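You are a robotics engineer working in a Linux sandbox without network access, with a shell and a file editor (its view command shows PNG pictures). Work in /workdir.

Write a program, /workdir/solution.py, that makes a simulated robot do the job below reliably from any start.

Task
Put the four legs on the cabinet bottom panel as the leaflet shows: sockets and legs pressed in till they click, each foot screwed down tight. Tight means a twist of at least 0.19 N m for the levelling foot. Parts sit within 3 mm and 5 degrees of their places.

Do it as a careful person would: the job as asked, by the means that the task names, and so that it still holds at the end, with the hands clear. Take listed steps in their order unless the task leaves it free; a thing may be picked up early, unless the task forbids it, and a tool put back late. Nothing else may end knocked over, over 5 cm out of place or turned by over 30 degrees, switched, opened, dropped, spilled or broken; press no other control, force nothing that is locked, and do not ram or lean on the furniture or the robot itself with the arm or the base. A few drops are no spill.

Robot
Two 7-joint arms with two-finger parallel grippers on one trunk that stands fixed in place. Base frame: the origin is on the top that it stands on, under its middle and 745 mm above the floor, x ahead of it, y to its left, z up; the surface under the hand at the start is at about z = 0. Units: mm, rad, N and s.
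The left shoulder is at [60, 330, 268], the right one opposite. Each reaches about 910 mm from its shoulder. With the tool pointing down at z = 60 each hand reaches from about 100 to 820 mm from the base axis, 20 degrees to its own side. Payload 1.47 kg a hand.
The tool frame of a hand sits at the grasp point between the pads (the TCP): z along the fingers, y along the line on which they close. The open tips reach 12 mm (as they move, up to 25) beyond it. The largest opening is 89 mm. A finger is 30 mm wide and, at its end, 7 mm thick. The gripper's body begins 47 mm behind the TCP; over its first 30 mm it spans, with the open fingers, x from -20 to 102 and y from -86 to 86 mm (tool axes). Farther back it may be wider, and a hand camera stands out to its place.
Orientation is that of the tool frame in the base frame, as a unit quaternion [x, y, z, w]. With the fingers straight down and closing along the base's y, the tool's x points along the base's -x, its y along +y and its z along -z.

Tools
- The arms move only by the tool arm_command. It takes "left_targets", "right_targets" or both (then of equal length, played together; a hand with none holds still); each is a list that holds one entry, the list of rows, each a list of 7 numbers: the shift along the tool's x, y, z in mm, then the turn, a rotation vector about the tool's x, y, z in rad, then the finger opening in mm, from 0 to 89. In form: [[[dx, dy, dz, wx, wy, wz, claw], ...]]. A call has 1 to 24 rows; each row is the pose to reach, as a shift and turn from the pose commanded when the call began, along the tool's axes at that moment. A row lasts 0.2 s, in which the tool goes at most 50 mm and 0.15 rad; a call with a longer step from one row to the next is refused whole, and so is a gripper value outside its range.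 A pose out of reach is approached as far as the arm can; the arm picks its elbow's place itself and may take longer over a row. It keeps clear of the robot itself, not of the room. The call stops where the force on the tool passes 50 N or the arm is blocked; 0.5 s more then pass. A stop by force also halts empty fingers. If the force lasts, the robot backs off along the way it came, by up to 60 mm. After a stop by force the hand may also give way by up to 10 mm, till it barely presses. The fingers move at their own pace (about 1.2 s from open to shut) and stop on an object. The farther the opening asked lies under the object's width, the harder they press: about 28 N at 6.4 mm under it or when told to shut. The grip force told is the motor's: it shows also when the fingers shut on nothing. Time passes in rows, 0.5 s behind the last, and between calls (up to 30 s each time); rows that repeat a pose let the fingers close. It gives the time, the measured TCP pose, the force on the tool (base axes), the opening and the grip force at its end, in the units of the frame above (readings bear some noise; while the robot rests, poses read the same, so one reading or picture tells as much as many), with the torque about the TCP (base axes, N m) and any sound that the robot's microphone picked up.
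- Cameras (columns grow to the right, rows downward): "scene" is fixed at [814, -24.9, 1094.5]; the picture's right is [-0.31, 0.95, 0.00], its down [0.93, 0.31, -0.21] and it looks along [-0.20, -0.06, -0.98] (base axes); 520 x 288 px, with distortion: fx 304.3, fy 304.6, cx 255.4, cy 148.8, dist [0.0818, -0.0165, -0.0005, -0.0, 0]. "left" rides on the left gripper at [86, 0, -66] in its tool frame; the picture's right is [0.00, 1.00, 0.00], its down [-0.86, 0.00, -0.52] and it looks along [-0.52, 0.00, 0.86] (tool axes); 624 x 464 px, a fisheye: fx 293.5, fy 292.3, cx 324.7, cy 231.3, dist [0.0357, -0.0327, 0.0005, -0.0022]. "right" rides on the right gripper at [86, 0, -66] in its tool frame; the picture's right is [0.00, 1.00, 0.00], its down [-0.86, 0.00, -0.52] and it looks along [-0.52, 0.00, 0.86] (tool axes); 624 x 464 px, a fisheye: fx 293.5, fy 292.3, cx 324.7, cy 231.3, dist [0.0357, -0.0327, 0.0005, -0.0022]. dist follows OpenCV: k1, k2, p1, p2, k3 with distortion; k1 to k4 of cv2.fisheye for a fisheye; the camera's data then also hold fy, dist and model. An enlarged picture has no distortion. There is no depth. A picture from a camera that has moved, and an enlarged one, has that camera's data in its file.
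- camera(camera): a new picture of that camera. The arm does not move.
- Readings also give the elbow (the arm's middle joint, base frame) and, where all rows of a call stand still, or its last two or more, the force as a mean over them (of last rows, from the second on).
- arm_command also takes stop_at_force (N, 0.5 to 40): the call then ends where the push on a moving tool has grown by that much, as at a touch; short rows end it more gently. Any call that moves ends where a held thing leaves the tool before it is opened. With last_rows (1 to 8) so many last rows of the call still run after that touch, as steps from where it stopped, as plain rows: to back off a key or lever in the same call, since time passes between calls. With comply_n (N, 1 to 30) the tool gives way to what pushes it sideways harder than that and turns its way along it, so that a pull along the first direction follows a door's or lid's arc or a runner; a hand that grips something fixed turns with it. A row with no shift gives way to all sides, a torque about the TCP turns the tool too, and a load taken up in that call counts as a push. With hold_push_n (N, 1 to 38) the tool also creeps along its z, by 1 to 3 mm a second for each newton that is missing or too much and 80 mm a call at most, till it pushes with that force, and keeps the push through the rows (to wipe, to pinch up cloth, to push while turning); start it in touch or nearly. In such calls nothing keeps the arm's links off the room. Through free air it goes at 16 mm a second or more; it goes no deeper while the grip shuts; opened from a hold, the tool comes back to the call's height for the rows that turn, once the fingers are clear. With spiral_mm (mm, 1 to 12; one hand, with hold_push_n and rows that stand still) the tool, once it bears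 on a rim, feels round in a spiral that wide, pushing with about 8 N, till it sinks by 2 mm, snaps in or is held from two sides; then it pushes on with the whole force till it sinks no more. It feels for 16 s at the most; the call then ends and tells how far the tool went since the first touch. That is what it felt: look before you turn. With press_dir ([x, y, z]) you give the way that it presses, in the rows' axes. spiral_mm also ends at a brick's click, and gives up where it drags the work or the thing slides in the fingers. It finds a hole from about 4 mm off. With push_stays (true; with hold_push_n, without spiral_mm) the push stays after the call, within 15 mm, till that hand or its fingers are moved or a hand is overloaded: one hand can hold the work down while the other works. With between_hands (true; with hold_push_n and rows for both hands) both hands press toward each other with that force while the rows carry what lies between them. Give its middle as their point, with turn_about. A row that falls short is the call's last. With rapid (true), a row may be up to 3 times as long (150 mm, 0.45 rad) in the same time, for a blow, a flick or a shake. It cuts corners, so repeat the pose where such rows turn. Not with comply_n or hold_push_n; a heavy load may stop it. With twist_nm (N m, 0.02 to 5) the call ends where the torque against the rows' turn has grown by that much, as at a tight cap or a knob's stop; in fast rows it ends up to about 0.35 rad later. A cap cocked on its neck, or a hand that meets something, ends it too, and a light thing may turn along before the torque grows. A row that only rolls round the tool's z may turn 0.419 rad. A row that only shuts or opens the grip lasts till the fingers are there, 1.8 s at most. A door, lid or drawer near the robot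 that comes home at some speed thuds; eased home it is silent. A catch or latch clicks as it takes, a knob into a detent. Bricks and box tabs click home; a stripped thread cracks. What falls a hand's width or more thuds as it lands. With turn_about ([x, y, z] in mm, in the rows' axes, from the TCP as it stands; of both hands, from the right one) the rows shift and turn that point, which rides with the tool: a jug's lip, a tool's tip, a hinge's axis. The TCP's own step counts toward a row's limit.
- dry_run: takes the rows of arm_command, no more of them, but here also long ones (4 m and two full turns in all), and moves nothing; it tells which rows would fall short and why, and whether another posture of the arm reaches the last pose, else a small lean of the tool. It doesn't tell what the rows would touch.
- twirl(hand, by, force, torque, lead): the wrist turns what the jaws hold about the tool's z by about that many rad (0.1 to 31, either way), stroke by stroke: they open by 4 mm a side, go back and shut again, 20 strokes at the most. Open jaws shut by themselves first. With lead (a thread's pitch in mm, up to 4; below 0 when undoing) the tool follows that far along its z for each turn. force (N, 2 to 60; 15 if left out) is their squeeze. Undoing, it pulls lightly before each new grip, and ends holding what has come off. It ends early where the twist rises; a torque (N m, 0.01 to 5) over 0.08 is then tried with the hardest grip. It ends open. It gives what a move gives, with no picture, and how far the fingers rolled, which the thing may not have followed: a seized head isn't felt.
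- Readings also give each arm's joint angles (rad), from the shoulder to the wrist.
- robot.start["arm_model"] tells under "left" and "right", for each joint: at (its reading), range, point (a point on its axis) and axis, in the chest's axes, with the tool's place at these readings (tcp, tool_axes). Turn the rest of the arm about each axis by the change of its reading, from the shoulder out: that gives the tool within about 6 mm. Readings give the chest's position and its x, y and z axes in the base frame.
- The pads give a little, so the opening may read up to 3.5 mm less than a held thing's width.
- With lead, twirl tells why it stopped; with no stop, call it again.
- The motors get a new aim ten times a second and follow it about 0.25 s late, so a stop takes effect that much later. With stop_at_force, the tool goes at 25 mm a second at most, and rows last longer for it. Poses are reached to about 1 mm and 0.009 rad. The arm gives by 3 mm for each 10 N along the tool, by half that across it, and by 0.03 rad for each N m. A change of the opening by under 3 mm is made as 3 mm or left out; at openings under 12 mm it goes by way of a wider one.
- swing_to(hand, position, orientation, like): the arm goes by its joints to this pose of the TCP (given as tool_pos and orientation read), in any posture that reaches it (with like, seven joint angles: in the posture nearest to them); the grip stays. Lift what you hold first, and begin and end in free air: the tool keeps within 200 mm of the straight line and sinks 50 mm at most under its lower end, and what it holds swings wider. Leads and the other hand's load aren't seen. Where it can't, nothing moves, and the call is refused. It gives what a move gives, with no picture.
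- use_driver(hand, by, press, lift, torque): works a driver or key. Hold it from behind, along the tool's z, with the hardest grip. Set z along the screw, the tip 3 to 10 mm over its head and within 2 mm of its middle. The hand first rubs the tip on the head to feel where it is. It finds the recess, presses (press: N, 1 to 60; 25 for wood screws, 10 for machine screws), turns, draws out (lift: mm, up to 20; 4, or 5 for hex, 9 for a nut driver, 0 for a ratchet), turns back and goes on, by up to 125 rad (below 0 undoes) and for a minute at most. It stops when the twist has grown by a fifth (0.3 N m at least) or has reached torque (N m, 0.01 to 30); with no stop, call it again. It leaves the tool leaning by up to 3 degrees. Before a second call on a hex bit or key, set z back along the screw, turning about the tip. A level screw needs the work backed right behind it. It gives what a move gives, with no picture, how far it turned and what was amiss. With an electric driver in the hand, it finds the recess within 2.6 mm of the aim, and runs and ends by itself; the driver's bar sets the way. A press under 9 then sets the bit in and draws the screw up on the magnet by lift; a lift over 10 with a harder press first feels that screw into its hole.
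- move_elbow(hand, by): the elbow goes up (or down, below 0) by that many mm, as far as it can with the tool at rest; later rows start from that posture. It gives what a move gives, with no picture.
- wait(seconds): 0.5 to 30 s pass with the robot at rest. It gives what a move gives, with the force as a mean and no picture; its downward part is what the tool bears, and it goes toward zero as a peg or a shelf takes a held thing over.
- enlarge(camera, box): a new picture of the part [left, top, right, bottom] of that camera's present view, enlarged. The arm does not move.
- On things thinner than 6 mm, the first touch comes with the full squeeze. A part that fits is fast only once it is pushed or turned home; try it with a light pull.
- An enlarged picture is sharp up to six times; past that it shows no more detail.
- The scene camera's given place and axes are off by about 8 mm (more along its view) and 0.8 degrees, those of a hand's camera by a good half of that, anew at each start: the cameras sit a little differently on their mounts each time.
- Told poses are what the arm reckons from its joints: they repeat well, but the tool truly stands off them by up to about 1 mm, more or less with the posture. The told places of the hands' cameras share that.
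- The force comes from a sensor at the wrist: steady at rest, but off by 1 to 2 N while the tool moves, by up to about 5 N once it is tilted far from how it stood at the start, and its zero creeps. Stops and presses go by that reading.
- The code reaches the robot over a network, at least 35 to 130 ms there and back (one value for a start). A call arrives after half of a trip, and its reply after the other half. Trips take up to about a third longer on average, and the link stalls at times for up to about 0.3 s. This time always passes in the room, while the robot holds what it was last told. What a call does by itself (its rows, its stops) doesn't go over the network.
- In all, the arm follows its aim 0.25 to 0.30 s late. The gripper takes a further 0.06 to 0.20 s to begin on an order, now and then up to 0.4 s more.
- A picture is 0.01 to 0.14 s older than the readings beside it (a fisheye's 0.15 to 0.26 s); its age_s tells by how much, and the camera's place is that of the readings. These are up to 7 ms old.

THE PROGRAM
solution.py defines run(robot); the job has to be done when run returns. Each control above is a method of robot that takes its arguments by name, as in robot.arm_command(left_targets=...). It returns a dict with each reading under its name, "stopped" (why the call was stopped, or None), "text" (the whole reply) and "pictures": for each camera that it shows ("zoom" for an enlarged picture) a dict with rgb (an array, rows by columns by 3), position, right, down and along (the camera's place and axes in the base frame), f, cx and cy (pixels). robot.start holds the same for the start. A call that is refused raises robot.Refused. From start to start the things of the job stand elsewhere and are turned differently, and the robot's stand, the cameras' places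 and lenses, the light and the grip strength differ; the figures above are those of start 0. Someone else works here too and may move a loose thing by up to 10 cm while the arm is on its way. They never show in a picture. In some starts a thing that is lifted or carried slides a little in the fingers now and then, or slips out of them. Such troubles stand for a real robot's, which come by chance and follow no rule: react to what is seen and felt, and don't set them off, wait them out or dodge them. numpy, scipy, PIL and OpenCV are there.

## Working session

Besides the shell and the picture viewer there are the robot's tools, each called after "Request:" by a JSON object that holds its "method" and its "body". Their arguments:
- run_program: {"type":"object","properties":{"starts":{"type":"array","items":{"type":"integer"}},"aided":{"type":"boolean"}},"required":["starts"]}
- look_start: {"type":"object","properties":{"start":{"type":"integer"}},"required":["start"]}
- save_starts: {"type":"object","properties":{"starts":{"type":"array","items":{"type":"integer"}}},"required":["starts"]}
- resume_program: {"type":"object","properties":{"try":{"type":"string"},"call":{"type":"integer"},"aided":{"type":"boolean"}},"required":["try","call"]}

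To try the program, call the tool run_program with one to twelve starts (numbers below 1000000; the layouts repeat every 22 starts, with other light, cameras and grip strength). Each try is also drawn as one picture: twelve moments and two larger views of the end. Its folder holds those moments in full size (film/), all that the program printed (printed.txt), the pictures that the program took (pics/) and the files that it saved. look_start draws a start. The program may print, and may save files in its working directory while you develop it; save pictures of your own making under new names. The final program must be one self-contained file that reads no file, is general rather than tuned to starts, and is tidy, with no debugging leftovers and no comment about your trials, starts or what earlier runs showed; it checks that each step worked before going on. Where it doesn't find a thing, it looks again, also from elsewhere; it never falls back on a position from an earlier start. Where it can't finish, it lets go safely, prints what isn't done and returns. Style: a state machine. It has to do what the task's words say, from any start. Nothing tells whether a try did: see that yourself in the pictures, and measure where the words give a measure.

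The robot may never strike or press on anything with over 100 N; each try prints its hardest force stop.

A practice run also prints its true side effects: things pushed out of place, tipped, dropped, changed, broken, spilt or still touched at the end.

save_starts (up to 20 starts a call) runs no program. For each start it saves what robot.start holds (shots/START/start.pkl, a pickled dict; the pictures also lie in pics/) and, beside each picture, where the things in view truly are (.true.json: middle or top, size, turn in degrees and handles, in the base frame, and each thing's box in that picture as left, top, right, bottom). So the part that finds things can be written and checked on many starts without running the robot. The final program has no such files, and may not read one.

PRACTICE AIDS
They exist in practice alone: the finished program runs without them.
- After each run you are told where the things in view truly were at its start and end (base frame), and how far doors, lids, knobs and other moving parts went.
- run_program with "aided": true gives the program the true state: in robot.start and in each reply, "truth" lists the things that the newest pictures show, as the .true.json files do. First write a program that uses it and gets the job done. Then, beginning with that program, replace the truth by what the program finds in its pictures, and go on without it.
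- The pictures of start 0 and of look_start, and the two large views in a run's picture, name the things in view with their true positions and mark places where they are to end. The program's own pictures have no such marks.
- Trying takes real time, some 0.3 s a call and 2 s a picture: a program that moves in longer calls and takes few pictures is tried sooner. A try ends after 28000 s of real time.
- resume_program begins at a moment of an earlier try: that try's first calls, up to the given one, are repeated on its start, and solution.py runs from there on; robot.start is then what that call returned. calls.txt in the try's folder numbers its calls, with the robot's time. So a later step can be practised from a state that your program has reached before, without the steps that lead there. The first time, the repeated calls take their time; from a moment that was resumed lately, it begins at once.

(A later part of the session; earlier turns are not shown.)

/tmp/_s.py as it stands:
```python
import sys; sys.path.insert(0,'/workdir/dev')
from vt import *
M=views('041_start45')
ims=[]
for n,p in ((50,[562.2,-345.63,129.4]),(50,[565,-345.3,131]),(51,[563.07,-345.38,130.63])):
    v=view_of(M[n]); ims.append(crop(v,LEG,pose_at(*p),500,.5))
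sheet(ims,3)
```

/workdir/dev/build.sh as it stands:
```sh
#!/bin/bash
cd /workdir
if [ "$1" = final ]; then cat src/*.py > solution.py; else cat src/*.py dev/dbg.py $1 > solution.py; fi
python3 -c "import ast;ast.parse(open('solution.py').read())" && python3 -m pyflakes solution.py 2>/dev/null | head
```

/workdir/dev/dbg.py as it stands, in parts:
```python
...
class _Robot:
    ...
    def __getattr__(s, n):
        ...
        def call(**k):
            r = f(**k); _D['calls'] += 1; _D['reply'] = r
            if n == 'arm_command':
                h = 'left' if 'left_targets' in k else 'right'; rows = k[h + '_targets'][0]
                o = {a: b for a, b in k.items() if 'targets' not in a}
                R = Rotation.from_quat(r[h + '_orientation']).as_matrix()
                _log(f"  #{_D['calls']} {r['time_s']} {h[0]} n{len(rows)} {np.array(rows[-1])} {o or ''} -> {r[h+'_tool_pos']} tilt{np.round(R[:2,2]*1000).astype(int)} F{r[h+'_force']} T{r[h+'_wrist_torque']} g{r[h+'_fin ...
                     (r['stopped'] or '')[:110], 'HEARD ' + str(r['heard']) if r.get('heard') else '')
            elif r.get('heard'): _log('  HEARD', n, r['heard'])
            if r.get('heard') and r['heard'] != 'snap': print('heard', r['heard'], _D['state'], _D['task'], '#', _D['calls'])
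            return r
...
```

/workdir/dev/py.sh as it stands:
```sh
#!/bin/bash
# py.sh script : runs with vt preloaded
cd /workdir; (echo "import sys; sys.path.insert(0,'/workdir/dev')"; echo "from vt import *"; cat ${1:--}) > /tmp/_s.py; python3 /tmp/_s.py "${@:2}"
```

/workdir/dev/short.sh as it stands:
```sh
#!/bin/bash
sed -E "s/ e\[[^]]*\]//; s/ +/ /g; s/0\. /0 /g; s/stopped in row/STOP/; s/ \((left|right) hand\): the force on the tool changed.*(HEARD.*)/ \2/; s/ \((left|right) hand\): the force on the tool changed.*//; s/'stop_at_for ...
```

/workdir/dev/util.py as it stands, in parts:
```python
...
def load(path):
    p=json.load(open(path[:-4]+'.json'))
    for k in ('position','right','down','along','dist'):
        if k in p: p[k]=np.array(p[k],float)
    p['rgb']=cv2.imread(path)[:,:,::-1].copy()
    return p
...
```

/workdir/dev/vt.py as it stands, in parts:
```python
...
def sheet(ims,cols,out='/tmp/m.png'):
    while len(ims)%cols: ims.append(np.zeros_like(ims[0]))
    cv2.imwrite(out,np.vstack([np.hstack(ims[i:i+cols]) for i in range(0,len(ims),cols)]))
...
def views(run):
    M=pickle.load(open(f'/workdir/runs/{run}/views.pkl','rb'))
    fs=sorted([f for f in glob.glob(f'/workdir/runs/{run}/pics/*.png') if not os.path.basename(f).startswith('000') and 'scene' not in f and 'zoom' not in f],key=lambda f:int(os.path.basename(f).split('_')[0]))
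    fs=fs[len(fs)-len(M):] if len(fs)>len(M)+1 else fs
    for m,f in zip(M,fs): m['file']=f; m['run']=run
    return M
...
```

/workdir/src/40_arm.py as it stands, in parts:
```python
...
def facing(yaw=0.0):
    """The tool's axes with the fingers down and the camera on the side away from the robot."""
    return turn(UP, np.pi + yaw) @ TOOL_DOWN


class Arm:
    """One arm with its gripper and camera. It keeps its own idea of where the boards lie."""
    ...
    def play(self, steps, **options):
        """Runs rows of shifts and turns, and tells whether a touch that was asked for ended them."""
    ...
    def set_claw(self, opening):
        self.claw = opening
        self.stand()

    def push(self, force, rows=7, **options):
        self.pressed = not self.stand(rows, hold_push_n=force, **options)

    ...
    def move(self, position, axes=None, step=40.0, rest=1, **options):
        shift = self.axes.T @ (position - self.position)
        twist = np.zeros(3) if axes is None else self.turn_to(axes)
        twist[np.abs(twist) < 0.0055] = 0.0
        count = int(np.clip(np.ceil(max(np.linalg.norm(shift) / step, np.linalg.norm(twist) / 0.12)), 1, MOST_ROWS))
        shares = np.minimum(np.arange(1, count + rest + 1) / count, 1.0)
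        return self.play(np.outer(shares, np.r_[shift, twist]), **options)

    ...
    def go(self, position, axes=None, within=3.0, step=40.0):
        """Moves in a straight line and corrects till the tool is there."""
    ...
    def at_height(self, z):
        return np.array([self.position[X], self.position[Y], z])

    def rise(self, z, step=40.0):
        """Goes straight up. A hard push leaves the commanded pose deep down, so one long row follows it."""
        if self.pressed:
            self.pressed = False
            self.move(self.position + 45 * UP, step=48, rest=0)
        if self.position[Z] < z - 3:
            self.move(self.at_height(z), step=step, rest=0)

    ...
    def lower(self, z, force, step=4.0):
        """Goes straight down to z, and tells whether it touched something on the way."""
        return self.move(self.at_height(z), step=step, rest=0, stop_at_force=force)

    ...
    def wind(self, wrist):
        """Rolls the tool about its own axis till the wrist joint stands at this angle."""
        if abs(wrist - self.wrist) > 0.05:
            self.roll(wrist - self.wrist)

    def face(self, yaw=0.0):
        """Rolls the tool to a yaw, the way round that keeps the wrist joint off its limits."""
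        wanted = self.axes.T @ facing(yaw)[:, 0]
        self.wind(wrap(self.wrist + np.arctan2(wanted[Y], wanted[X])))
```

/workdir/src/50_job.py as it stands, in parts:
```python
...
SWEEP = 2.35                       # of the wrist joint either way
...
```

```bash
cd /workdir; sed -n '/#426 /,/#456 /p' runs/041_start41/log.txt | grep -v "locate\|off centre" | dev/short.sh 170 | tail -32
```

```text
 #430 608.9 r n2 [ 0 0 0 0 0 0 68.] -> [565.6, -294.7, 149.1] tilt[2 4] F[0.3, 0.1, -0.2] T[-0.01, 0.05, 0.02] g68.4 j7 0.06 
 #431 look 78 right [('leg', [565.0, -295.0, 79.0], 83.0, 0), ('foot', [565.0, -295.0, 129.0], 98.0, 0)]
 #432 610.5 r n4 [-0.13 0.19 0 0 0 0 68. ] -> [565.6, -294.6, 148.9] tilt[2 4] F[0.2, 0.0, -0.5] T[0.0, 0.03, 0.02] g68.4 j7 0.06 
 #433 look 79 right [('leg', [565.0, -295.0, 79.0], 83.0, 0), ('foot', [565.0, -295.0, 129.0], 98.0, 0)]
 #434 612.0 r n4 [-0.17 0.22 0 0 0 0 68. ] -> [564.6, -295.6, 148.6] tilt[2 4] F[0.2, 0.0, -0.3] T[0.0, 0.03, 0.01] g68.4 j7 0.06 
 #435 look 80 right [('leg', [565.0, -295.0, 79.0], 83.0, 0), ('foot', [565.0, -295.0, 129.0], 98.0, 0)]
 #436 613.6 r n4 [ 0.24 -0.26 0 0 0 0 68. ] -> [565.6, -294.9, 148.7] tilt[2 4] F[0.1, 0.0, -0.4] T[0.0, 0.02, 0.01] g68.4 j7 0.06 
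 #437 look 81 right [('leg', [565.0, -295.0, 79.0], 83.0, 0), ('foot', [565.0, -295.0, 129.0], 98.0, 0)]
 #438 615.1 r n4 [-0.01 0.3 0 0 0 0 68. ] -> [564.7, -295.3, 148.5] tilt[2 4] F[0.2, -0.1, -0.4] T[0.01, 0.02, 0.02] g68.4 j7 0.06 
 #439 look 82 right [('leg', [565.0, -295.0, 79.0], 83.0, 0), ('foot', [565.0, -295.0, 129.0], 98.0, 0)]
 #440 616.7 r n4 [ 0.45 -0.31 0 0 0 0 68. ] -> [566.0, -294.9, 148.6] tilt[2 4] F[0.1, -0.2, -0.3] T[0.03, 0.02, 0.02] g68.4 j7 0.06 
 #441 look 83 right [('leg', [565.0, -295.0, 79.0], 83.0, 0), ('foot', [565.0, -295.0, 129.0], 98.0, 0)]
 #442 618.0 r n2 [ 0 0 0 0 0 0 60.] -> [565.9, -294.9, 148.5] tilt[2 4] F[0.2, -0.1, -0.4] T[0.0, 0.02, 0.02] g60.4 j7 0.06 
 #443 619.0 r n2 [ 0 0 0 0 0 0 57.] -> [565.9, -294.9, 148.5] tilt[2 4] F[0.2, -0.2, -0.4] T[0.02, 0.02, 0.02] g57.2 j7 0.06 
 #444 620.7 r n2 [ 0 0 0 0 0 0 54.] -> [565.9, -295.0, 148.7] tilt[2 4] F[0.0, -0.2, -0.4] T[0.01, 0.0, 0.03] g55.2 j7 0.06 STOP 2 (right hand): the held thing left the t
SETBACK STOP 2 (right hand): the held thing left the tool; the commanded pose is now the measured one
RECOVER the far right foot
 #445 622.1 r n2 [ 0 0 0 0 0 0 76.] -> [565.9, -295.0, 148.7] tilt[2 4] F[0.0, -0.1, -0.4] T[0.01, 0.0, 0.02] g75.6 j7 0.06 
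 #446 623.3 r n3 [ 0.1 -0.21 -51.3 0 0 0 76. ] -> [565.6, -295.0, 200.3] tilt[2 4] F[0.2, -0.1, -0.5] T[0.01, 0.03, 0.01] g75.6 j7 0.06 
VERIFY the far right foot
 #447 624.1 r n1 [ 0.02 -0.04 -9.95 0 0 0 76. ] -> [565.6, -295.0, 209.6] tilt[2 4] F[0.2, -0.4, -0.5] T[0.06, 0.02, 0.01] g75.6 j7 0.06 
 #448 625.2 r n2 [ -0.04 0.3 -15.65 0 0 0 76. ] -> [565.6, -295.0, 225.5] tilt[2 4] F[0.1, -0.1, -0.4] T[0.02, 0.01, 0.02] g75.6 j7 0.06 
 #449 look 84 right [('leg', [565.0, -295.0, 79.0], 83.0, 0), ('foot', [565.0, -295.0, 129.0], 98.0, 0)]
SCREW the far right foot
 #450 627.5 r n7 [ 0 0 0 0 0 -2.41 38. ] -> [566.3, -295.1, 225.6] tilt[-2 1] F[0.3, -0.1, -0.5] T[0.02, 0.04, 0.02] g37.6 j7 -2.33 
 #451 628.7 r n3 [ 0.88 -0.04 47. 0 0 0 38. ] -> [565.4, -294.9, 178.4] tilt[-2 1] F[0.2, -0.3, -0.5] T[0.03, 0.02, 0.01] g37.6 j7 -2.33 
 #452 630.7 r n8 [-0.01 0.01 7.3 0 0 0 38. ] {saf: 2} -> [565.4, -294.9, 174.8] tilt[-2 1] F[0.0, 0.0, 0.2] T[0.0, 0.05, 0.02] g38.0 j7 -2.33 STOP 7
 #453 632.5 r n6 [ 0 0 0 0 0 2.02 38. ] {push: 3.2} -> [565.4, -294.3, 174.3] tilt[2 0] F[0.3, -0.3, 3.9] T[0.02, 0.05, 0.05] g38.0 j7 -0.32 HEARD pop
 #454 633.5 r n2 [ 0.01 0 -7. 0 0 0 38. ] -> [564.9, -294.2, 179.1] tilt[0 0] F[0.2, -0.1, -0.6] T[0.01, 0.03, 0.02] g37.6 j7 -0.33 
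TIGHTEN the far right foot
 #455 634.9 r n1 [ 0 0 0 0 0 0.39 68. ] -> [565.1, -294.4, 179.1] tilt[0 0] F[0.1, -0.1, -0.4] T[0.02, 0.01, 0.01] g67.6 j7 0.06 
 #456 637.1 r n8 [ 0 0 29.85 0 0 0 68. ] {saf: 3} -> [565.2, -294.3, 149.1] tilt[0 0] F[0.2, -0.1, -0.3] T[0.01, 0.03, 0.01] g67.6 j7 0.06 
```

```bash
cd /workdir; cat > /tmp/x.py <<'E'

def run(robot):
    robot=_Robot(robot)
    name = 'left' if abs(robot.start['left_tool_pos'][2]-191)<3 else 'right'
    arm=Arm(robot,name); arm.claw=38.0
    axis=arm.position[:2].copy(); axis=np.array(AX[name])
    h=183.5
    def stroke(N,lead,tag):
        nonlocal h
        arm.wind(-SWEEP)
        arm.go([*axis,h+4.5],within=.8)
        f0=arm.force[Z]
        arm.lower(h-3,1.5,step=1); h0=arm.position[Z]; f1=arm.force[Z]
        arm.last_sound=None
        arm.play(np.outer(np.arange(1,13)/12,[0,0,lead,0,0,4.7]),hold_push_n=max(1,N+f0))
        print(tag,N,'f0',f0,'touch',h0,round(f1-f0,1),'end',arm.position[Z],'F',arm.force-[0,0,f0],'T',arm.twist,arm.last_sound)
        h=arm.position[Z]; arm.rise(h+7,step=4)
    for i in range(9): stroke(2.0,0,'a')
    for i in range(4): stroke(2.0,0,'b')
    for i in range(6): stroke(2.6,0,'c')
    for i in range(6): stroke(3.4,0,'d')
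AX={'left':[403.9,95.0],'right':[564.6,-243.9]}
E
dev/build.sh /tmp/x.py; sed -n '/#382 /,/#395 /p' runs/041_start38/log.txt | grep "locate\|#39[1-5]" | dev/short.sh 150;  sed -n '/#334 /,/#347 /p' runs/041_start43/log.txt | grep "locate\|#34[3-6]" | dev/short.sh 150
```

```text
 locate ['LEG'] [ 564.24 -243.38 131. ] [-0.01 0 0 ] moved [-0.55 0.53 0 ] share 0.75
 #391 534.6 r n7 [ 0 0 0 0 0 -2.5 38. ] -> [564.7, -243.2, 191.4] tilt[-5 -3] F[0.3, -0.1, -0.4] T[0.02, 0.05, 0.0] g38.4 j7 -2.32 
 #392 535.6 r n2 [ 0.31 -0.32 3.65 0 0 0 38. ] -> [563.9, -243.1, 187.7] tilt[-5 -3] F[0.3, 0.0, -0.4] T[0.0, 0.04, 0.01] g38.4 j7 -2.32 
 #393 537.6 r n8 [-0.02 0.04 7.45 0 0 0 38. ] {saf: 2} -> [564.0, -243.0, 185.1] tilt[-4 -1] F[0.0, 0.1, 0.4] T[-0.01, 0.04, 0.01] g38.0 j7 -2.32 STOP
 #394 541.0 r n12 [ 0 0 0 0 0 4.7 38. ] {push: 3.2} -> [564.0, -243.5, 182.8] tilt[2 1] F[-0.5, 0.2, 2.3] T[-0.01, 0.05, 0.04] g38.4 j7 2.33 
 #395 542.0 r n2 [-0.01 -0.01 -7. 0 0 0 38. ] -> [563.8, -243.7, 188.0] tilt[ 1 -2] F[0.4, 0.1, -0.7] T[-0.02, 0.05, 0.01] g38.4 j7 2.33 
 locate ['LEG'] [403.19 95.06 131. ] [0.21 0 0 ] moved [-0.12 0.88 0 ] share 0.69
 #343 462.8 l n5 [ 0 0 0 0 0 -1.79 38. ] -> [403.8, 95.5, 191.3] tilt[3 0] F[0.0, 0.0, -0.3] T[0.02, 0.01, 0.01] g38.4 j7 2.34 
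 #344 463.8 l n2 [-0.37 -0.73 3.55 0 0 0 38. ] -> [403.2, 94.8, 187.7] tilt[3 0] F[0.2, -0.1, 0.0] T[0.03, 0.03, 0.01] g38.4 j7 2.34 
 #345 465.7 l n8 [ 0 -0.02 7.45 0 0 0 38. ] {saf: 2} -> [403.6, 94.6, 183.5] tilt[0 0] F[-0.1, 0.1, 0.8] T[-0.02, -0.03, 0.02] g38.4 j7 2.34 STOP 6
 #346 469.1 l n12 [ 0 0 0 0 0 4.7 38. ] {push: 3.2} -> [403.0, 94.8, 181.6] tilt[0 0] F[-0.7, 0.5, 3.6] T[0.0, 0.03, 0.05] g38.4 j7 -2.33 
```

Request:
{"method": "resume_program", "body": {"try": "041_start38", "call": 390}}

```text
start 38: the program ran to its end; ended at 792 s after 123 calls; force stops 0; side effects: none; picture: runs/042_start38/film.png
truly, at the start (base frame, mm): leg socket middle [591.0, -474.0, 31.0], turned 90.0 degrees; cabinet leg middle [401.0, -476.0, 59.0], turned 90.0 degrees; levelling foot middle [496.0, -475.0, 27.0], turned 90.0 degrees; leg socket middle [590.0, -382.0, 31.0], turned 90.0 degrees; cabinet leg middle [400.0, -384.0, 59.0], turned 90.0 degrees; levelling foot middle [495.0, -383.0, 27.0], turned 90.0 degrees; leg socket middle [571.0, 238.0, 31.0], turned 89.0 degrees; cabinet leg middle [381.0, 240.0, 59.0], turned 89.0 degrees; levelling foot middle [476.0, 239.0, 27.0], turned 89.0 degrees; leg socket middle [572.0, 330.0, 31.0], turned 89.0 degrees; cabinet leg middle [382.0, 332.0, 59.0], turned 89.0 degrees; levelling foot middle [477.0, 331.0, 27.0], turned 89.0 degrees; cabinet base leaflet middle [187.0, -38.0, 133.0], turned 94.0 degrees; cabinet bottom panel middle [485.0, -75.0, 9.0], turned 90.0 degrees; leg holder middle [477.0, 285.0, 11.0], turned 89.0 degrees; leg holder middle [495.0, -429.0, 11.0], turned 90.0 degrees
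truly, at the end (base frame, mm): leg socket middle [405.0, -244.0, 27.0], turned 90.0 degrees; cabinet leg middle [405.0, -245.0, 79.0], turned 90.0 degrees; levelling foot middle [496.0, -475.0, 27.0], turned 90.0 degrees; leg socket middle [565.0, -245.0, 27.0], turned 90.0 degrees; cabinet leg middle [565.0, -245.0, 79.0], turned 90.0 degrees; levelling foot middle [565.0, -245.0, 129.0], turned 90.0 degrees; leg socket middle [565.0, 95.0, 27.0], turned 90.0 degrees; cabinet leg middle [565.0, 95.0, 79.0], turned 90.0 degrees; levelling foot middle [565.0, 95.0, 129.0], turned 94.0 degrees; leg socket middle [405.0, 95.0, 27.0], turned 90.0 degrees; cabinet leg middle [405.0, 95.0, 79.0], turned 90.0 degrees; levelling foot middle [405.0, 95.0, 129.0], turned 96.0 degrees; cabinet bottom panel middle [485.0, -75.0, 9.0], turned 90.0 degrees; leg holder middle [495.0, -429.0, 11.0], turned 90.0 degrees; leg holder middle [477.0, 285.0, 11.0], turned 89.0 degrees; cabinet base leaflet middle [187.0, -38.0, 133.0], turned 94.0 degrees
truly, parts that move: vice handle turns from 0 (shut) to 4900 (open) degrees: 0 at the start, 0 to 0 on the way, 0 at the end
a 2.0 f0 -0.5 touch 185.0 0.6 end 183.9 F [-0.1 -0.2  0.9] T 0.0 None
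a 2.0 f0 -0.5 touch 183.8 0.6 end 182.4 F [ 0.1 -0.4  2.6] T -0.01 None
a 2.0 f0 -0.5 touch 182.7 0.5 end 181.5 F [0.4 0.2 0.7] T 0.0 None
a 2.0 f0 -0.6 touch 181.5 0.1 end 180.0 F [0.2 0.2 1. ] T 0.01 None
a 2.0 f0 -0.6 touch 180.1 0.7 end 178.8 F [ 0.5 -0.1  2.6] T 0.03 None
a 2.0 f0 -0.6 touch 178.8 0.4 end 177.3 F [0.7 0.2 0.5] T 0.01 None
a 2.0 f0 -0.9 touch 177.4 0.4 end 176.5 F [0.1 0.2 0.8] T 0.0 None
a 2.0 f0 -0.6 touch 176.4 0.4 end 176.0 F [1.  0.4 1.3] T -0.01 None
a 2.0 f0 -0.7 touch 176.1 0.7 end 176.1 F [0.9 0.7 1.1] T -0.01 None
b 2.0 f0 -0.7 touch 175.9 0.5 end 175.9 F [0.2 0.1 3.2] T 0.06 None
b 2.0 f0 -0.8 touch 176.2 0.8 end 176.1 F [0.8 0.3 2.8] T 0.04 None
b 2.0 f0 -0.6 touch 176.1 0.6 end 176.1 F [ 0.4 -0.3  2.7] T 0.05 None
b 2.0 f0 -0.7 touch 175.8 0.9 end 175.8 F [ 1.  -0.2  2.4] T -0.01 None
c 2.6 f0 -0.5 touch 176.0 0.5 end 175.8 F [ 0.1 -0.1  3. ] T 0.04 None
c 2.6 f0 -0.8 touch 176.0 0.3 end 175.9 F [-0.1 -0.6  3.3] T 0.08 None
c 2.6 f0 -0.8 touch 176.2 0.6 end 176.0 F [ 0.4 -0.5  3.3] T 0.07 None
c 2.6 f0 -0.9 touch 175.9 0.7 end 175.8 F [ 0.5 -0.2  3.3] T 0.07 None
c 2.6 f0 -0.8 touch 175.8 0.7 end 175.7 F [-0.7 -0.2  3.6] T 0.06 None
c 2.6 f0 -1.0 touch 176.1 0.6 end 175.9 F [0.9 0.1 2.3] T 0.03 None
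d 3.4 f0 -0.7 touch 176.1 0.6 end 176.0 F [ 0.4 -0.2  3.3] T 0.06 None
d 3.4 f0 -0.8 touch 176.1 0.6 end 175.7 F [ 0.4 -0.2  3.6] T 0.05 None
d 3.4 f0 -0.8 touch 176.2 0.9 end 176.0 F [ 0.4 -0.4  3.6] T 0.04 None
d 3.4 f0 -0.5 touch 176.0 0.5 end 175.8 F [-0.2 -0.1  4.1] T 0.09 None
d 3.4 f0 -0.7 touch 175.9 0.6 end 175.9 F [ 0.2 -0.2  3.6] T 0.07 None
d 3.4 f0 -0.8 touch 176.1 0.5 end 175.8 F [ 0.7 -0.2  3.6] T 0.06 None
```

Request:
{"method": "resume_program", "body": {"try": "041_start43", "call": 342}}

```text
start 43: the program ran to its end; ended at 732 s after 127 calls; force stops 0; side effects: none; picture: runs/043_start43/film.png
truly, at the start (base frame, mm): leg socket middle [580.0, -471.0, 31.0], turned 90.0 degrees; cabinet leg middle [390.0, -471.0, 59.0], turned 90.0 degrees; levelling foot middle [485.0, -471.0, 27.0], turned 90.0 degrees; leg socket middle [580.0, -379.0, 31.0], turned 90.0 degrees; cabinet leg middle [390.0, -379.0, 59.0], turned 90.0 degrees; levelling foot middle [485.0, -379.0, 27.0], turned 90.0 degrees; leg socket middle [580.0, 229.0, 31.0], turned 90.0 degrees; cabinet leg middle [390.0, 229.0, 59.0], turned 90.0 degrees; levelling foot middle [485.0, 229.0, 27.0], turned 90.0 degrees; leg socket middle [580.0, 321.0, 31.0], turned 90.0 degrees; cabinet leg middle [390.0, 321.0, 59.0], turned 90.0 degrees; levelling foot middle [485.0, 321.0, 27.0], turned 90.0 degrees; leg holder middle [485.0, 275.0, 11.0], turned 90.0 degrees; cabinet bottom panel middle [485.0, -75.0, 9.0], turned 90.0 degrees; cabinet base leaflet middle [180.0, -43.0, 133.0], turned 85.0 degrees; leg holder middle [485.0, -425.0, 11.0], turned 90.0 degrees
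truly, at the end (base frame, mm): leg socket middle [404.0, -245.0, 27.0], turned 90.0 degrees; cabinet leg middle [404.0, -245.0, 79.0], turned 90.0 degrees; levelling foot middle [485.0, -471.0, 27.0], turned 90.0 degrees; leg socket middle [564.0, -244.0, 27.0], turned 90.0 degrees; cabinet leg middle [564.0, -245.0, 79.0], turned 90.0 degrees; levelling foot middle [485.0, -379.0, 27.0], turned 90.0 degrees; leg socket middle [564.0, 95.0, 27.0], turned 90.0 degrees; cabinet leg middle [564.0, 95.0, 79.0], turned 90.0 degrees; levelling foot middle [564.0, 95.0, 129.0], turned 97.0 degrees; leg socket middle [404.0, 95.0, 27.0], turned 90.0 degrees; cabinet leg middle [404.0, 95.0, 79.0], turned 77.0 degrees; levelling foot middle [404.0, 95.0, 128.0], turned 77.0 degrees; cabinet bottom panel middle [484.0, -75.0, 9.0], turned 90.0 degrees; leg holder middle [485.0, 275.0, 11.0], turned 90.0 degrees; cabinet base leaflet middle [183.0, -44.0, 133.0], turned 86.0 degrees; leg holder middle [485.0, -425.0, 11.0], turned 90.0 degrees
truly, parts that move: vice handle turns from 0 (shut) to 4900 (open) degrees: 0 at the start, 0 to 0 on the way, 0 at the end
a 2.0 f0 0.0 touch 183.6 0.0 end 182.1 F [-1.8  0.3  3.2] T 0.03 None
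a 2.0 f0 0.2 touch 182.2 0.3 end 180.8 F [-1.9  0.1  2.9] T 0.02 None
a 2.0 f0 -0.1 touch 181.0 0.9 end 179.5 F [-0.9 -0.1  2.8] T 0.03 None
a 2.0 f0 0.0 touch 179.5 0.7 end 178.4 F [-0.7  0.4  3.2] T 0.05 None
a 2.0 f0 -0.1 touch 178.2 0.9 end 177.4 F [-0.1 -0.1  0.5] T 0.02 None
a 2.0 f0 -0.3 touch 177.3 0.5 end 176.4 F [-0.1  0.1  0.4] T 0.02 None
a 2.0 f0 -0.1 touch 176.4 0.6 end 175.0 F [-0.5  0.4  0.7] T 0.01 None
a 2.0 f0 0.0 touch 175.1 0.5 end 174.7 F [-0.4  0.1  2.6] T 0.05 None
a 2.0 f0 0.2 touch 174.6 0.2 end 174.5 F [0.2 0.1 2.7] T 0.04 None
b 2.0 f0 -0.5 touch 174.7 1.2 end 174.7 F [-0.2  0.2  1. ] T 0.02 None
b 2.0 f0 -0.1 touch 174.5 0.6 end 174.5 F [-0.2  0.9  1. ] T 0.01 None
b 2.0 f0 0.3 touch 174.6 0.3 end 174.6 F [-0.1 -0.5  2.2] T 0.02 None
b 2.0 f0 -0.1 touch 174.6 0.9 end 174.6 F [-0.7  0.   2.7] T 0.07 None
c 2.6 f0 -0.2 touch 174.5 0.4 end 174.5 F [-0.7 -0.1  5.2] T 0.06 None
c 2.6 f0 -0.2 touch 174.7 0.6 end 174.7 F [-0.4  0.3  3.8] T 0.05 None
c 2.6 f0 -0.2 touch 174.6 0.6 end 174.6 F [ 0.  -0.4  3.6] T 0.02 None
c 2.6 f0 -0.3 touch 174.6 0.7 end 174.1 F [-0.3 -0.1  3.9] T 0.04 None
c 2.6 f0 0.3 touch 174.1 -0.1 end 174.0 F [-0.3  0.2  2.8] T 0.07 None
c 2.6 f0 -0.2 touch 174.3 1.0 end 174.2 F [-0.5  0.1  3.1] T 0.03 None
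d 3.4 f0 -0.1 touch 174.2 0.3 end 174.1 F [-0.1 -1.2  4.7] T 0.09 None
d 3.4 f0 -0.2 touch 174.1 0.9 end 174.1 F [-0.9 -0.1  4. ] T 0.07 None
d 3.4 f0 -0.1 touch 174.2 1.0 end 174.1 F [-0.5 -0.2  3.7] T 0.06 None
d 3.4 f0 0.1 touch 174.2 0.3 end 174.2 F [-0.3  0.   4.9] T 0.05 None
d 3.4 f0 0.0 touch 174.1 0.8 end 174.1 F [0.6 0.5 3.2] T 0.03 None
d 3.4 f0 -0.1 touch 174.2 0.5 end 174.1 F [-0.4 -0.4  3.8] T 0.06 None
```

```bash
cd /workdir; python3 - <<'E'
import pickle,glob
for r in sorted(glob.glob('runs/03[23]_*')+glob.glob('runs/04[01]_*')):
    try: M=pickle.load(open(r+'/views.pkl','rb'))
    except Exception: continue
    last=None; out=[]
    for m in M:
        for t in m['truth']:
            if 'leaflet' in t[0]:
                k=(tuple(t[1][:2]),t[2])
                if k!=last: out.append((m['call'],m['state'],m['task'][4:],k,'prev seen',seen if last else None))
                last=k; seen=m['call']
    if len(out)>1: print(r); [print('   ',o) for o in out]
E
```

```text
runs/033_start30
    (6, 'calibrate', 'far left socket', ((196.0, -52.0), 89.0), 'prev seen', None)
    (487, 'tighten', 'near right foot', ((200.0, -54.0), 90.0), 'prev seen', 451)
runs/041_start43
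    (7, 'calibrate', 'far left socket', ((180.0, -43.0), 85.0), 'prev seen', None)
    (141, 'aim', 'near right socket', ((182.0, -44.0), 85.0), 'prev seen', 128)
    (239, 'aim', 'near right leg', ((183.0, -44.0), 86.0), 'prev seen', 228)
    (490, 'aim', 'near right foot', ((186.0, -45.0), 86.0), 'prev seen', 479)
    (529, 'tighten', 'near right foot', ((190.0, -47.0), 88.0), 'prev seen', 494)
runs/041_start45
    (8, 'calibrate', 'far left socket', ((190.0, -64.0), 92.0), 'prev seen', None)
    (588, 'verify', 'near right foot', ((192.0, -65.0), 92.0), 'prev seen', 521)
```

```bash
cd /workdir; ls runs/041_start43/film; grep -E "#(128|13[0-9]|14[01]|4[89][0-9]|50[0-9]) .* r n" runs/041_start43/log.txt | sed -E 's/ n[0-9]+ \[[^]]*\]//; s/\{[^}]*\}//; s/ tilt.* j7/ j7/; s/stopped.*//' | awk 'NR%2==1' | cut -c1-110; dev/py.sh <<'E'
fs=sorted(glob.glob('/workdir/runs/041_start43/film/*.png'))
ims=[cv2.imread(f) for f in fs[-3:-1]]
print(ims[0].shape)
sheet([cv2.resize(i,None,fx=780/i.shape[1],fy=780/i.shape[1]) for i in ims],2)
E
```

```text
00_0s.png
01_40s.png
02_63s.png
03_98s.png
04_140s.png
05_198s.png
06_251s.png
07_345s.png
08_473s.png
09_619s.png
10_688s.png
11_771s.png
  #130 165.6 r  -> [580.4, -471.2, 199.8] j7 -0.34 e[ 186 -342  536]  
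  #133 168.2 r  -> [580.2, -470.1, 83.7] j7 -0.38 e[ 227 -343  513]  
  #136 172.4 r  -> [580.2, -470.4, 53.7] j7 -0.41 e[ 242 -340  503]  
  #138 175.1 r  -> [579.9, -470.2, 169.4] j7 -0.35 e[ 195 -340  533]  
  #140 178.6 r  -> [405.2, -243.8, 130.8] j7 0.26 e[  45 -340  564]  
  #481 667.6 r  -> [485.2, -469.3, 123.2] j7 -0.33 e[ 132 -349  556]  
  #484 671.4 r  -> [485.4, -470.9, 49.0] j7 -0.37 e[ 179 -353  539]  
  #487 674.7 r  -> [485.3, -471.0, 79.3] j7 -0.35 e[ 159 -351  547]  
  #489 678.3 r  -> [405.0, -244.1, 215.2] j7 0.21 e[   1 -330  560]  
  #493 683.5 r  -> [403.8, -244.8, 159.6] j7 0.21 e[  24 -327  563] 
  #496 686.0 r  -> [403.1, -244.8, 191.9] j7 0.21 e[   7 -329  561]  
  #498 689.0 r  -> [403.7, -244.7, 187.0] j7 -2.23 e[  19 -367  560]  
  #500 694.4 r  -> [404.7, -244.7, 181.3] j7 2.24 e[   6 -297  559]  
  #502 698.5 r  -> [404.2, -245.7, 187.4] j7 -2.12 e[  19 -365  560]  
  #504 701.6 r  -> [404.2, -244.2, 181.3] j7 -2.12 e[  21 -364  561] 
  #506 706.0 r  -> [403.4, -244.0, 185.2] j7 2.35 e[   3 -296  558]  
  #508 710.5 r  -> [404.5, -244.3, 183.9] j7 -2.11 e[  21 -363  560]  
(400, 640, 3)
```

View /tmp/m.png

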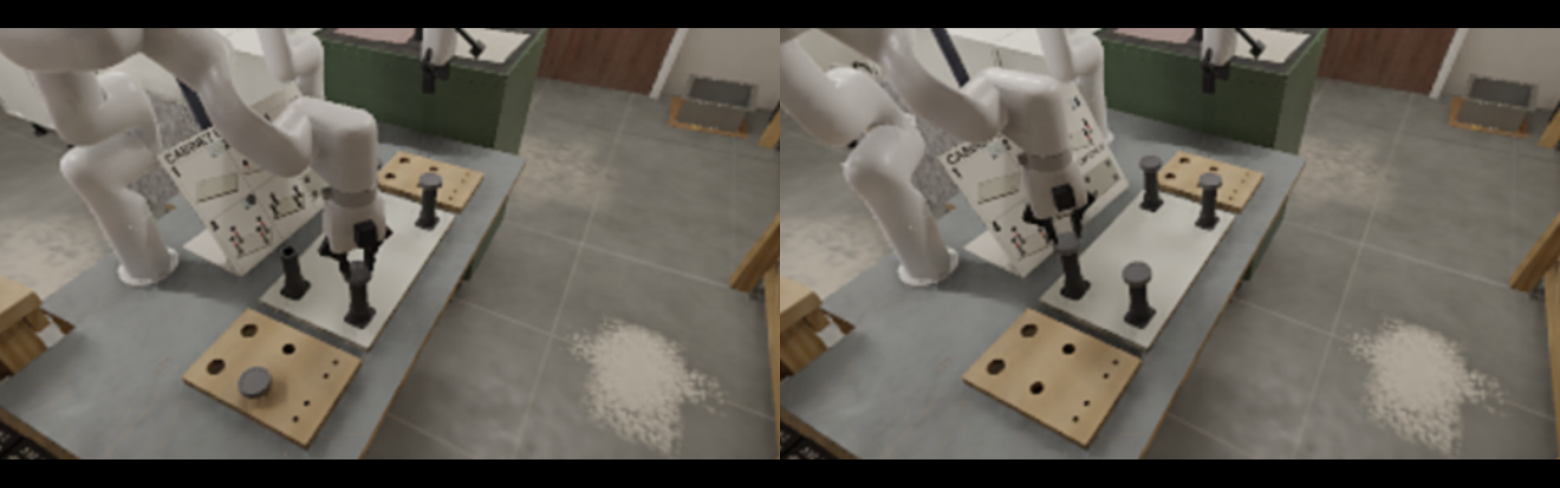

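```bash
cd /workdir; sed -i "s/ j7 {r\[h+'_joint angles'\]\[6\]:.2f} e{np.array(r\[h+'_elbow'\]).astype(int)}/ j7 {r[h+'_joint angles'][6]:.2f} e[{r[h+'_joint angles'][0]:.2f} {r[h+'_joint angles'][1]:.2f} {r[h+'_joint angles'][2]:.2f}]/" dev/dbg.py; grep -c "e\[{" dev/dbg.py; for r in 39 41 45; do echo == $r; sed -n '/^SET_FOOT the far right/,$p' runs/041_start$r/log.txt | grep -A3 "hold_push_n': 23" | grep -v "^--" | dev/short.sh 170 | head -8;  sed -n '/^SET_FOOT the far right/,$p' runs/041_start$r/log.txt | grep "look" | tail -1 | dev/short.sh; done
```

```text
1
== 39
 #585 860.7 r n7 [0 0 0 0 0 0 0.] {push: 23, 'comply_n': 1.5} -> [565.7, -243.8, 149.4] tilt[18 -4] F[-2.4, -1.1, 21.6] T[0.07, -0.13, 0.01] g54.8 j7 0.17 
 #586 862.7 r n2 [ 0 0 0 0 0 0 75.3] -> [565.5, -243.8, 149.2] tilt[18 -4] F[-0.2, -0.5, 1.0] T[0.07, -0.02, 0.0] g75.5 j7 0.17 
 #587 863.4 r n1 [ 0.81 0.18 -44.99 0 0 0 75.3 ] -> [561.1, -245.2, 178.9] tilt[-8 2] F[0.1, -0.6, 0.6] T[0.09, 0.01, -0.01] g75.5 j7 0.16 
 #588 864.2 r n1 [-0.03 -0.01 -3.35 0 0 0 75.3 ] -> [561.3, -245.1, 182.4] tilt[-8 2] F[-0.2, -0.5, 0.7] T[0.07, -0.03, 0.0] g75.5 j7 0.16 
 #601 878.1 r n7 [0 0 0 0 0 0 0.] {push: 23, 'comply_n': 1.5} -> [565.4, -243.8, 149.0] tilt[22 -6] F[-2.6, -1.1, 21.4] T[0.06, -0.13, 0.02] g54.8 j7 0.18 
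 #602 880.0 r n2 [ 0 0 0 0 0 0 75.3] -> [565.4, -243.8, 148.5] tilt[20 -6] F[0.1, -0.6, 0.7] T[0.09, 0.01, 0.0] g75.5 j7 0.18 
 #603 880.8 r n1 [ 0.9 0.27 -44.99 0 0 0 75.3 ] -> [560.9, -245.1, 178.5] tilt[-8 -2] F[-0.2, -0.4, 0.7] T[0.05, -0.03, -0.01] g75.5 j7 0.17 
 #604 881.5 r n1 [-0.03 0.01 -3.75 0 0 0 75.3 ] -> [561.3, -244.8, 183.1] tilt[-8 -2] F[0.2, -0.7, 0.8] T[0.11, 0.02, 0.0] g75.5 j7 0.17 
 #714 look 111 right [('leg', [564.0, -244.0, 79.0], -53.0, 0), ('foot', [565.0, -244.0, 131.0], -101.0, 0)]
== 41
 #469 649.6 r n7 [0 0 0 0 0 0 0.] {push: 23, 'comply_n': 1.5} -> [567.4, -295.4, 149.0] tilt[18 4] F[-2.5, 0.0, 22.1] T[0.0, 0.01, 0.01] g55.2 j7 0.05 
 #470 651.5 r n2 [ 0 0 0 0 0 0 75.3] -> [567.4, -295.2, 149.2] tilt[16 4] F[0.3, -0.1, -0.3] T[0.01, 0.04, 0.02] g75.6 j7 0.06 
 #471 652.3 r n1 [ 0.72 -0.18 -44.99 0 0 0 75.3 ] -> [562.9, -296.0, 178.1] tilt[-4 0] F[0.0, -0.4, -0.6] T[0.05, 0.0, 0.01] g75.6 j7 0.06 
 #472 653.1 r n1 [-0.02 0 -4.15 0 0 0 75.3 ] -> [563.3, -296.0, 182.8] tilt[-4 0] F[0.4, -0.3, -0.4] T[0.03, 0.05, 0.01] g75.6 j7 0.06 
 #491 672.1 r n7 [0 0 0 0 0 0 0.] {push: 23, 'comply_n': 1.5} -> [568.5, -295.2, 148.8] tilt[16 2] F[-2.6, -0.7, 21.7] T[-0.04, -0.04, 0.05] g54.8 j7 0.06 
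 #492 674.0 r n2 [ 0 0 0 0 0 0 75.3] -> [568.0, -295.1, 148.0] tilt[14 0] F[0.3, -0.2, -0.7] T[0.02, 0.04, 0.02] g75.6 j7 0.06 
 #493 674.8 r n1 [ 0.63 0 -45. 0 0 0 75.3 ] -> [564.3, -296.3, 177.5] tilt[-8 4] F[0.5, -0.4, -0.7] T[0.06, 0.06, 0.02] g75.6 j7 0.05 
 #494 675.6 r n1 [-0.04 -0.02 -4.75 0 0 0 75.3 ] -> [564.1, -296.1, 181.9] tilt[-10 4] F[0.3, -0.2, -0.6] T[0.03, 0.05, 0.02] g75.6 j7 0.05 
 #584 look 114 right [('leg', [566.0, -295.0, 79.0], 43.0, 0), ('foot', [566.0, -295.0, 129.0], 57.0, 0)]
== 45
 #703 1032.7 r n7 [0 0 0 0 0 0 0.] {push: 23, 'comply_n': 1.5} -> [407.4, -347.3, 149.8] tilt[10 0] F[-2.4, -0.6, 22.6] T[0.04, -0.02, -0.02] g55.6 j7 -0.04 
 #704 1034.9 r n2 [ 0 0 0 0 0 0 75.3] -> [407.2, -347.3, 150.0] tilt[8 0] F[0.2, -0.6, 0.3] T[0.09, 0.03, -0.01] g75.2 j7 -0.04 
 #705 1035.7 r n1 [ 0.36 0 -45. 0 0 0 75.3 ] -> [402.3, -347.2, 182.5] tilt[-8 -4] F[0.2, -0.4, 0.0] T[0.06, 0.01, -0.02] g75.2 j7 -0.03 
TIGHTEN the near right foot
 #714 1046.2 r n7 [0 0 0 0 0 0 0.] {push: 23, 'comply_n': 1.5} -> [406.3, -346.9, 149.4] tilt[16 2] F[-2.3, -0.1, 22.0] T[0.18, -0.1, 0.0] g55.6 j7 -0.04 
 #715 1048.1 r n2 [ 0 0 0 0 0 0 75.3] -> [406.1, -346.8, 149.6] tilt[12 4] F[0.0, -0.6, 0.2] T[0.09, 0.01, 0.0] g75.2 j7 -0.04 
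 #716 1048.9 r n1 [ 0.54 -0.18 -45. 0 0 0 75.3 ] -> [402.5, -346.3, 181.9] tilt[-4 0] F[0.4, -0.4, 0.3] T[0.06, 0.05, -0.01] g74.8 j7 -0.03 
TIGHTEN the near right foot
 #821 look 133 right [('leg', [406.0, -346.0, 79.0], -169.0, 0), ('foot', [406.0, -346.0, 131.0], 74.0, 0)]
```

```bash
cd /workdir; cat > /tmp/x.py <<'E'

def run(robot):
    robot=_Robot(robot)
    arm=Arm(robot,'right')
    top = 159.7 if arm.position[Y]>-270 else 150.0
    axis=[563.4,-243.7] if top>155 else [565.8,-294.9]
    arm.claw=68; arm.face(); arm.go([*axis,top+30],facing(),within=1)
    def tell(tag):
        r=robot.camera(camera='right')
        print(tag,arm.position,arm.force,arm.gap,arm.last_sound,[(t['name'][-4:],t['centre'],t['yaw']) for t in r['truth'] if 'centre' in t and np.hypot(t['centre'][0]-axis[0],t['centre'][1]-axis[1])<20 and 'sock' not in t['name']])
    for lift in (4,10,18):
        arm.claw=68
        arm.go([*axis,top+30],facing(),within=1)
        arm.lower(top-1,3); arm.go([*axis,top-1],within=.5)
        for c in (60,57,0): arm.set_claw(c)
        arm.last_sound=None
        z=arm.position[Z]
        arm.move(arm.at_height(z+lift),step=3); tell(f'lifted {lift}')
        arm.lower(z-2,4,step=2); tell('lowered')
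        arm.push(23,rows=10,comply_n=1.5); tell('pushed')
        arm.set_claw(75); tell('open')
        arm.rise(top+30)
        if arm.clicked: break
E
dev/build.sh /tmp/x.py
```

```text
(no output)
```

Request:
{"method": "resume_program", "body": {"try": "041_start41", "call": 454, "aided": true}}

```text
start 41: the program ran to its end; ended at 689 s after 46 calls; force stops 0; side effects: none; picture: runs/044_start41/film.png
truly, at the start (base frame, mm): leg socket middle [578.0, -537.0, 31.0], turned 88.0 degrees; cabinet leg middle [388.0, -530.0, 59.0], turned 88.0 degrees; levelling foot middle [483.0, -534.0, 27.0], turned 88.0 degrees; leg socket middle [581.0, -445.0, 31.0], turned 88.0 degrees; cabinet leg middle [392.0, -438.0, 59.0], turned 88.0 degrees; levelling foot middle [486.0, -442.0, 27.0], turned 88.0 degrees; leg socket middle [560.0, 189.0, 31.0], turned 91.0 degrees; cabinet leg middle [370.0, 185.0, 59.0], turned 91.0 degrees; levelling foot middle [465.0, 187.0, 27.0], turned 91.0 degrees; leg socket middle [558.0, 281.0, 31.0], turned 91.0 degrees; cabinet leg middle [368.0, 277.0, 59.0], turned 91.0 degrees; levelling foot middle [463.0, 279.0, 27.0], turned 91.0 degrees; cabinet base leaflet middle [191.0, -52.0, 133.0], turned 87.0 degrees; leg holder middle [464.0, 233.0, 11.0], turned 91.0 degrees; cabinet bottom panel middle [485.0, -125.0, 9.0], turned 90.0 degrees; leg holder middle [485.0, -488.0, 11.0], turned 88.0 degrees
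truly, at the end (base frame, mm): leg socket middle [405.0, -295.0, 27.0], turned 90.0 degrees; cabinet leg middle [405.0, -295.0, 79.0], turned 90.0 degrees; levelling foot middle [483.0, -534.0, 27.0], turned 88.0 degrees; leg socket middle [565.0, -295.0, 27.0], turned 90.0 degrees; cabinet leg middle [565.0, -295.0, 79.0], turned 43.0 degrees; levelling foot middle [565.0, -295.0, 129.0], turned 57.0 degrees; leg socket middle [565.0, 45.0, 27.0], turned 90.0 degrees; cabinet leg middle [565.0, 44.0, 79.0], turned 90.0 degrees; levelling foot middle [565.0, 44.0, 129.0], turned 96.0 degrees; leg socket middle [405.0, 44.0, 27.0], turned 90.0 degrees; cabinet leg middle [405.0, 45.0, 79.0], turned 90.0 degrees; levelling foot middle [405.0, 45.0, 129.0], turned 98.0 degrees; cabinet bottom panel middle [485.0, -125.0, 9.0], turned 90.0 degrees; leg holder middle [485.0, -488.0, 11.0], turned 88.0 degrees; leg holder middle [464.0, 233.0, 11.0], turned 91.0 degrees; cabinet base leaflet middle [191.0, -52.0, 133.0], turned 87.0 degrees
truly, parts that move: vice handle turns from 0 (shut) to 4900 (open) degrees: 0 at the start, 0 to 0 on the way, 0 at the end
lifted 4 [ 565.7 -295.   152.1] [ 0.5 -0.1 -1.3] 55.2 None [(' leg', [565.0, -295.0, 81.0], 45.0), ('foot', [565.0, -295.0, 131.0], 59.0)]
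lowered [ 566.6 -295.1  151. ] [ 0.  -0.3 -0.1] 55.2 None [(' leg', [565.0, -295.0, 80.0], 45.0), ('foot', [565.0, -295.0, 130.0], 59.0)]
pushed [ 569.7 -295.3  149.2] [-2.8 -0.9 23.6] 55.2 None [(' leg', [567.0, -295.0, 79.0], 44.0), ('foot', [568.0, -295.0, 129.0], 58.0)]
open [ 569.4 -295.3  148.6] [ 0.3 -0.2 -0.5] 74.4 None [(' leg', [566.0, -295.0, 79.0], 44.0), ('foot', [566.0, -295.0, 129.0], 59.0)]
lifted 10 [ 566.  -294.7  159.2] [ 0.2 -0.2 -1.3] 55.2 None [(' leg', [565.0, -295.0, 88.0], 44.0), ('foot', [565.0, -295.0, 139.0], 59.0)]
lowered [ 566.5 -294.6  150.7] [ 0.1 -0.3  0. ] 55.2 None [(' leg', [566.0, -295.0, 80.0], 44.0), ('foot', [566.0, -295.0, 130.0], 59.0)]
pushed [ 570.6 -294.8  149.6] [-1.  -0.7 22. ] 54.8 None [(' leg', [567.0, -295.0, 79.0], 44.0), ('foot', [569.0, -295.0, 129.0], 58.0)]
open [ 570.4 -294.9  150.6] [ 0.4  0.  -0.6] 74.4 None [(' leg', [565.0, -295.0, 80.0], 43.0), ('foot', [565.0, -295.0, 130.0], 58.0)]
lifted 18 [ 565.5 -295.   167.3] [ 0.4  0.  -1.3] 54.8 None [(' leg', [565.0, -295.0, 98.0], 43.0), ('foot', [565.0, -295.0, 148.0], 58.0)]
lowered [ 565.8 -294.9  149.8] [ 0.5 -0.1  0. ] 54.8 None [(' leg', [565.0, -295.0, 80.0], 43.0), ('foot', [565.0, -295.0, 130.0], 58.0)]
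pushed [ 568.  -295.1  147.4] [-2.2 -0.1 22.3] 54.8 None [(' leg', [566.0, -295.0, 79.0], 43.0), ('foot', [567.0, -295.0, 129.0], 57.0)]
open [ 567.5 -295.1  147.6] [ 0.3 -0.1 -0.5] 75.6 None [(' leg', [565.0, -295.0, 79.0], 43.0), ('foot', [565.0, -295.0, 129.0], 57.0)]
```

Request:
{"method": "resume_program", "body": {"try": "041_start39", "call": 418, "aided": true}}

```text
start 39: the program ran to its end; ended at 602 s after 43 calls; force stops 0; side effects: none; picture: runs/045_start39/film.png
truly, at the start (base frame, mm): leg socket middle [580.0, -471.0, 31.0], turned 90.0 degrees; cabinet leg middle [390.0, -471.0, 59.0], turned 90.0 degrees; levelling foot middle [485.0, -471.0, 27.0], turned 90.0 degrees; leg socket middle [580.0, -379.0, 31.0], turned 90.0 degrees; cabinet leg middle [390.0, -379.0, 59.0], turned 90.0 degrees; levelling foot middle [485.0, -379.0, 27.0], turned 90.0 degrees; leg socket middle [548.0, 241.0, 31.0], turned 89.0 degrees; cabinet leg middle [358.0, 246.0, 59.0], turned 89.0 degrees; levelling foot middle [453.0, 243.0, 27.0], turned 89.0 degrees; leg socket middle [550.0, 333.0, 31.0], turned 89.0 degrees; cabinet leg middle [361.0, 338.0, 59.0], turned 89.0 degrees; levelling foot middle [456.0, 335.0, 27.0], turned 89.0 degrees; cabinet base leaflet middle [226.0, -202.0, 133.0], turned 92.0 degrees; cabinet bottom panel middle [485.0, -75.0, 9.0], turned 90.0 degrees; leg holder middle [454.0, 289.0, 11.0], turned 89.0 degrees; leg holder middle [485.0, -425.0, 11.0], turned 90.0 degrees
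truly, at the end (base frame, mm): leg socket middle [404.0, -245.0, 27.0], turned 90.0 degrees; cabinet leg middle [404.0, -245.0, 79.0], turned 90.0 degrees; levelling foot middle [485.0, -471.0, 27.0], turned 90.0 degrees; leg socket middle [564.0, -244.0, 27.0], turned 90.0 degrees; cabinet leg middle [564.0, -244.0, 79.0], turned 90.0 degrees; levelling foot middle [564.0, -244.0, 137.0], turned 90.0 degrees; leg socket middle [564.0, 95.0, 27.0], turned 90.0 degrees; cabinet leg middle [563.0, 96.0, 79.0], turned 90.0 degrees; levelling foot middle [563.0, 96.0, 129.0], turned 95.0 degrees; leg socket middle [404.0, 95.0, 27.0], turned 90.0 degrees; cabinet leg middle [403.0, 95.0, 79.0], turned 90.0 degrees; levelling foot middle [403.0, 95.0, 129.0], turned 97.0 degrees; cabinet bottom panel middle [484.0, -75.0, 9.0], turned 90.0 degrees; leg holder middle [485.0, -425.0, 11.0], turned 90.0 degrees; leg holder middle [454.0, 289.0, 11.0], turned 89.0 degrees; cabinet base leaflet middle [226.0, -202.0, 133.0], turned 92.0 degrees
lifted 4 [ 562.9 -243.4  161.8] [ 0.2 -0.3 -0.2] 55.5 None [(' leg', [564.0, -244.0, 84.0], 90.0), ('foot', [564.0, -244.0, 143.0], 90.0)]
lowered [ 563.4 -243.5  158.3] [-0.2 -0.5  3.6] 55.5 None [(' leg', [564.0, -244.0, 80.0], 90.0), ('foot', [564.0, -244.0, 139.0], 90.0)]
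pushed [ 566.1 -244.   156.8] [-2.2 -0.5 23.2] 55.5 None [(' leg', [565.0, -244.0, 79.0], 90.0), ('foot', [567.0, -244.0, 138.0], 90.0)]
open [ 565.9 -244.2  156.6] [ 0.2 -0.2  0.7] 75.1 None [(' leg', [564.0, -244.0, 79.0], 90.0), ('foot', [564.0, -244.0, 137.0], 90.0)]
lifted 10 [ 562.9 -243.9  168.5] [ 0.1  0.  -0.2] 55.5 None [(' leg', [564.0, -244.0, 88.0], 90.0), ('foot', [564.0, -244.0, 147.0], 90.0)]
lowered [ 563.1 -244.1  160.6] [-0.1 -0.3  1.4] 55.5 None [(' leg', [564.0, -244.0, 80.0], 90.0), ('foot', [565.0, -244.0, 139.0], 90.0)]
pushed [ 565.3 -244.2  158.9] [-1.8 -0.5 21.6] 55.5 None [(' leg', [565.0, -244.0, 79.0], 90.0), ('foot', [567.0, -244.0, 138.0], 90.0)]
open [ 564.9 -244.3  159.1] [ 0.1 -0.1  0.8] 75.1 None [(' leg', [564.0, -244.0, 79.0], 90.0), ('foot', [564.0, -244.0, 137.0], 90.0)]
lifted 18 [ 563.7 -243.7  177.2] [ 0.  -0.1 -0.1] 55.5 None [(' leg', [565.0, -244.0, 96.0], 90.0), ('foot', [565.0, -244.0, 155.0], 90.0)]
lowered [ 563.2 -243.8  161.3] [-0.2 -0.5  1.3] 55.5 None [(' leg', [564.0, -244.0, 80.0], 90.0), ('foot', [565.0, -244.0, 139.0], 90.0)]
pushed [ 565.2 -243.7  159.5] [-2.6 -0.8 22.2] 55.5 None [(' leg', [565.0, -244.0, 79.0], 90.0), ('foot', [566.0, -244.0, 138.0], 90.0)]
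open [ 564.8 -243.4  159.7] [ 0.1 -0.2  0.7] 75.1 None [(' leg', [564.0, -244.0, 79.0], 90.0), ('foot', [564.0, -244.0, 137.0], 90.0)]
```

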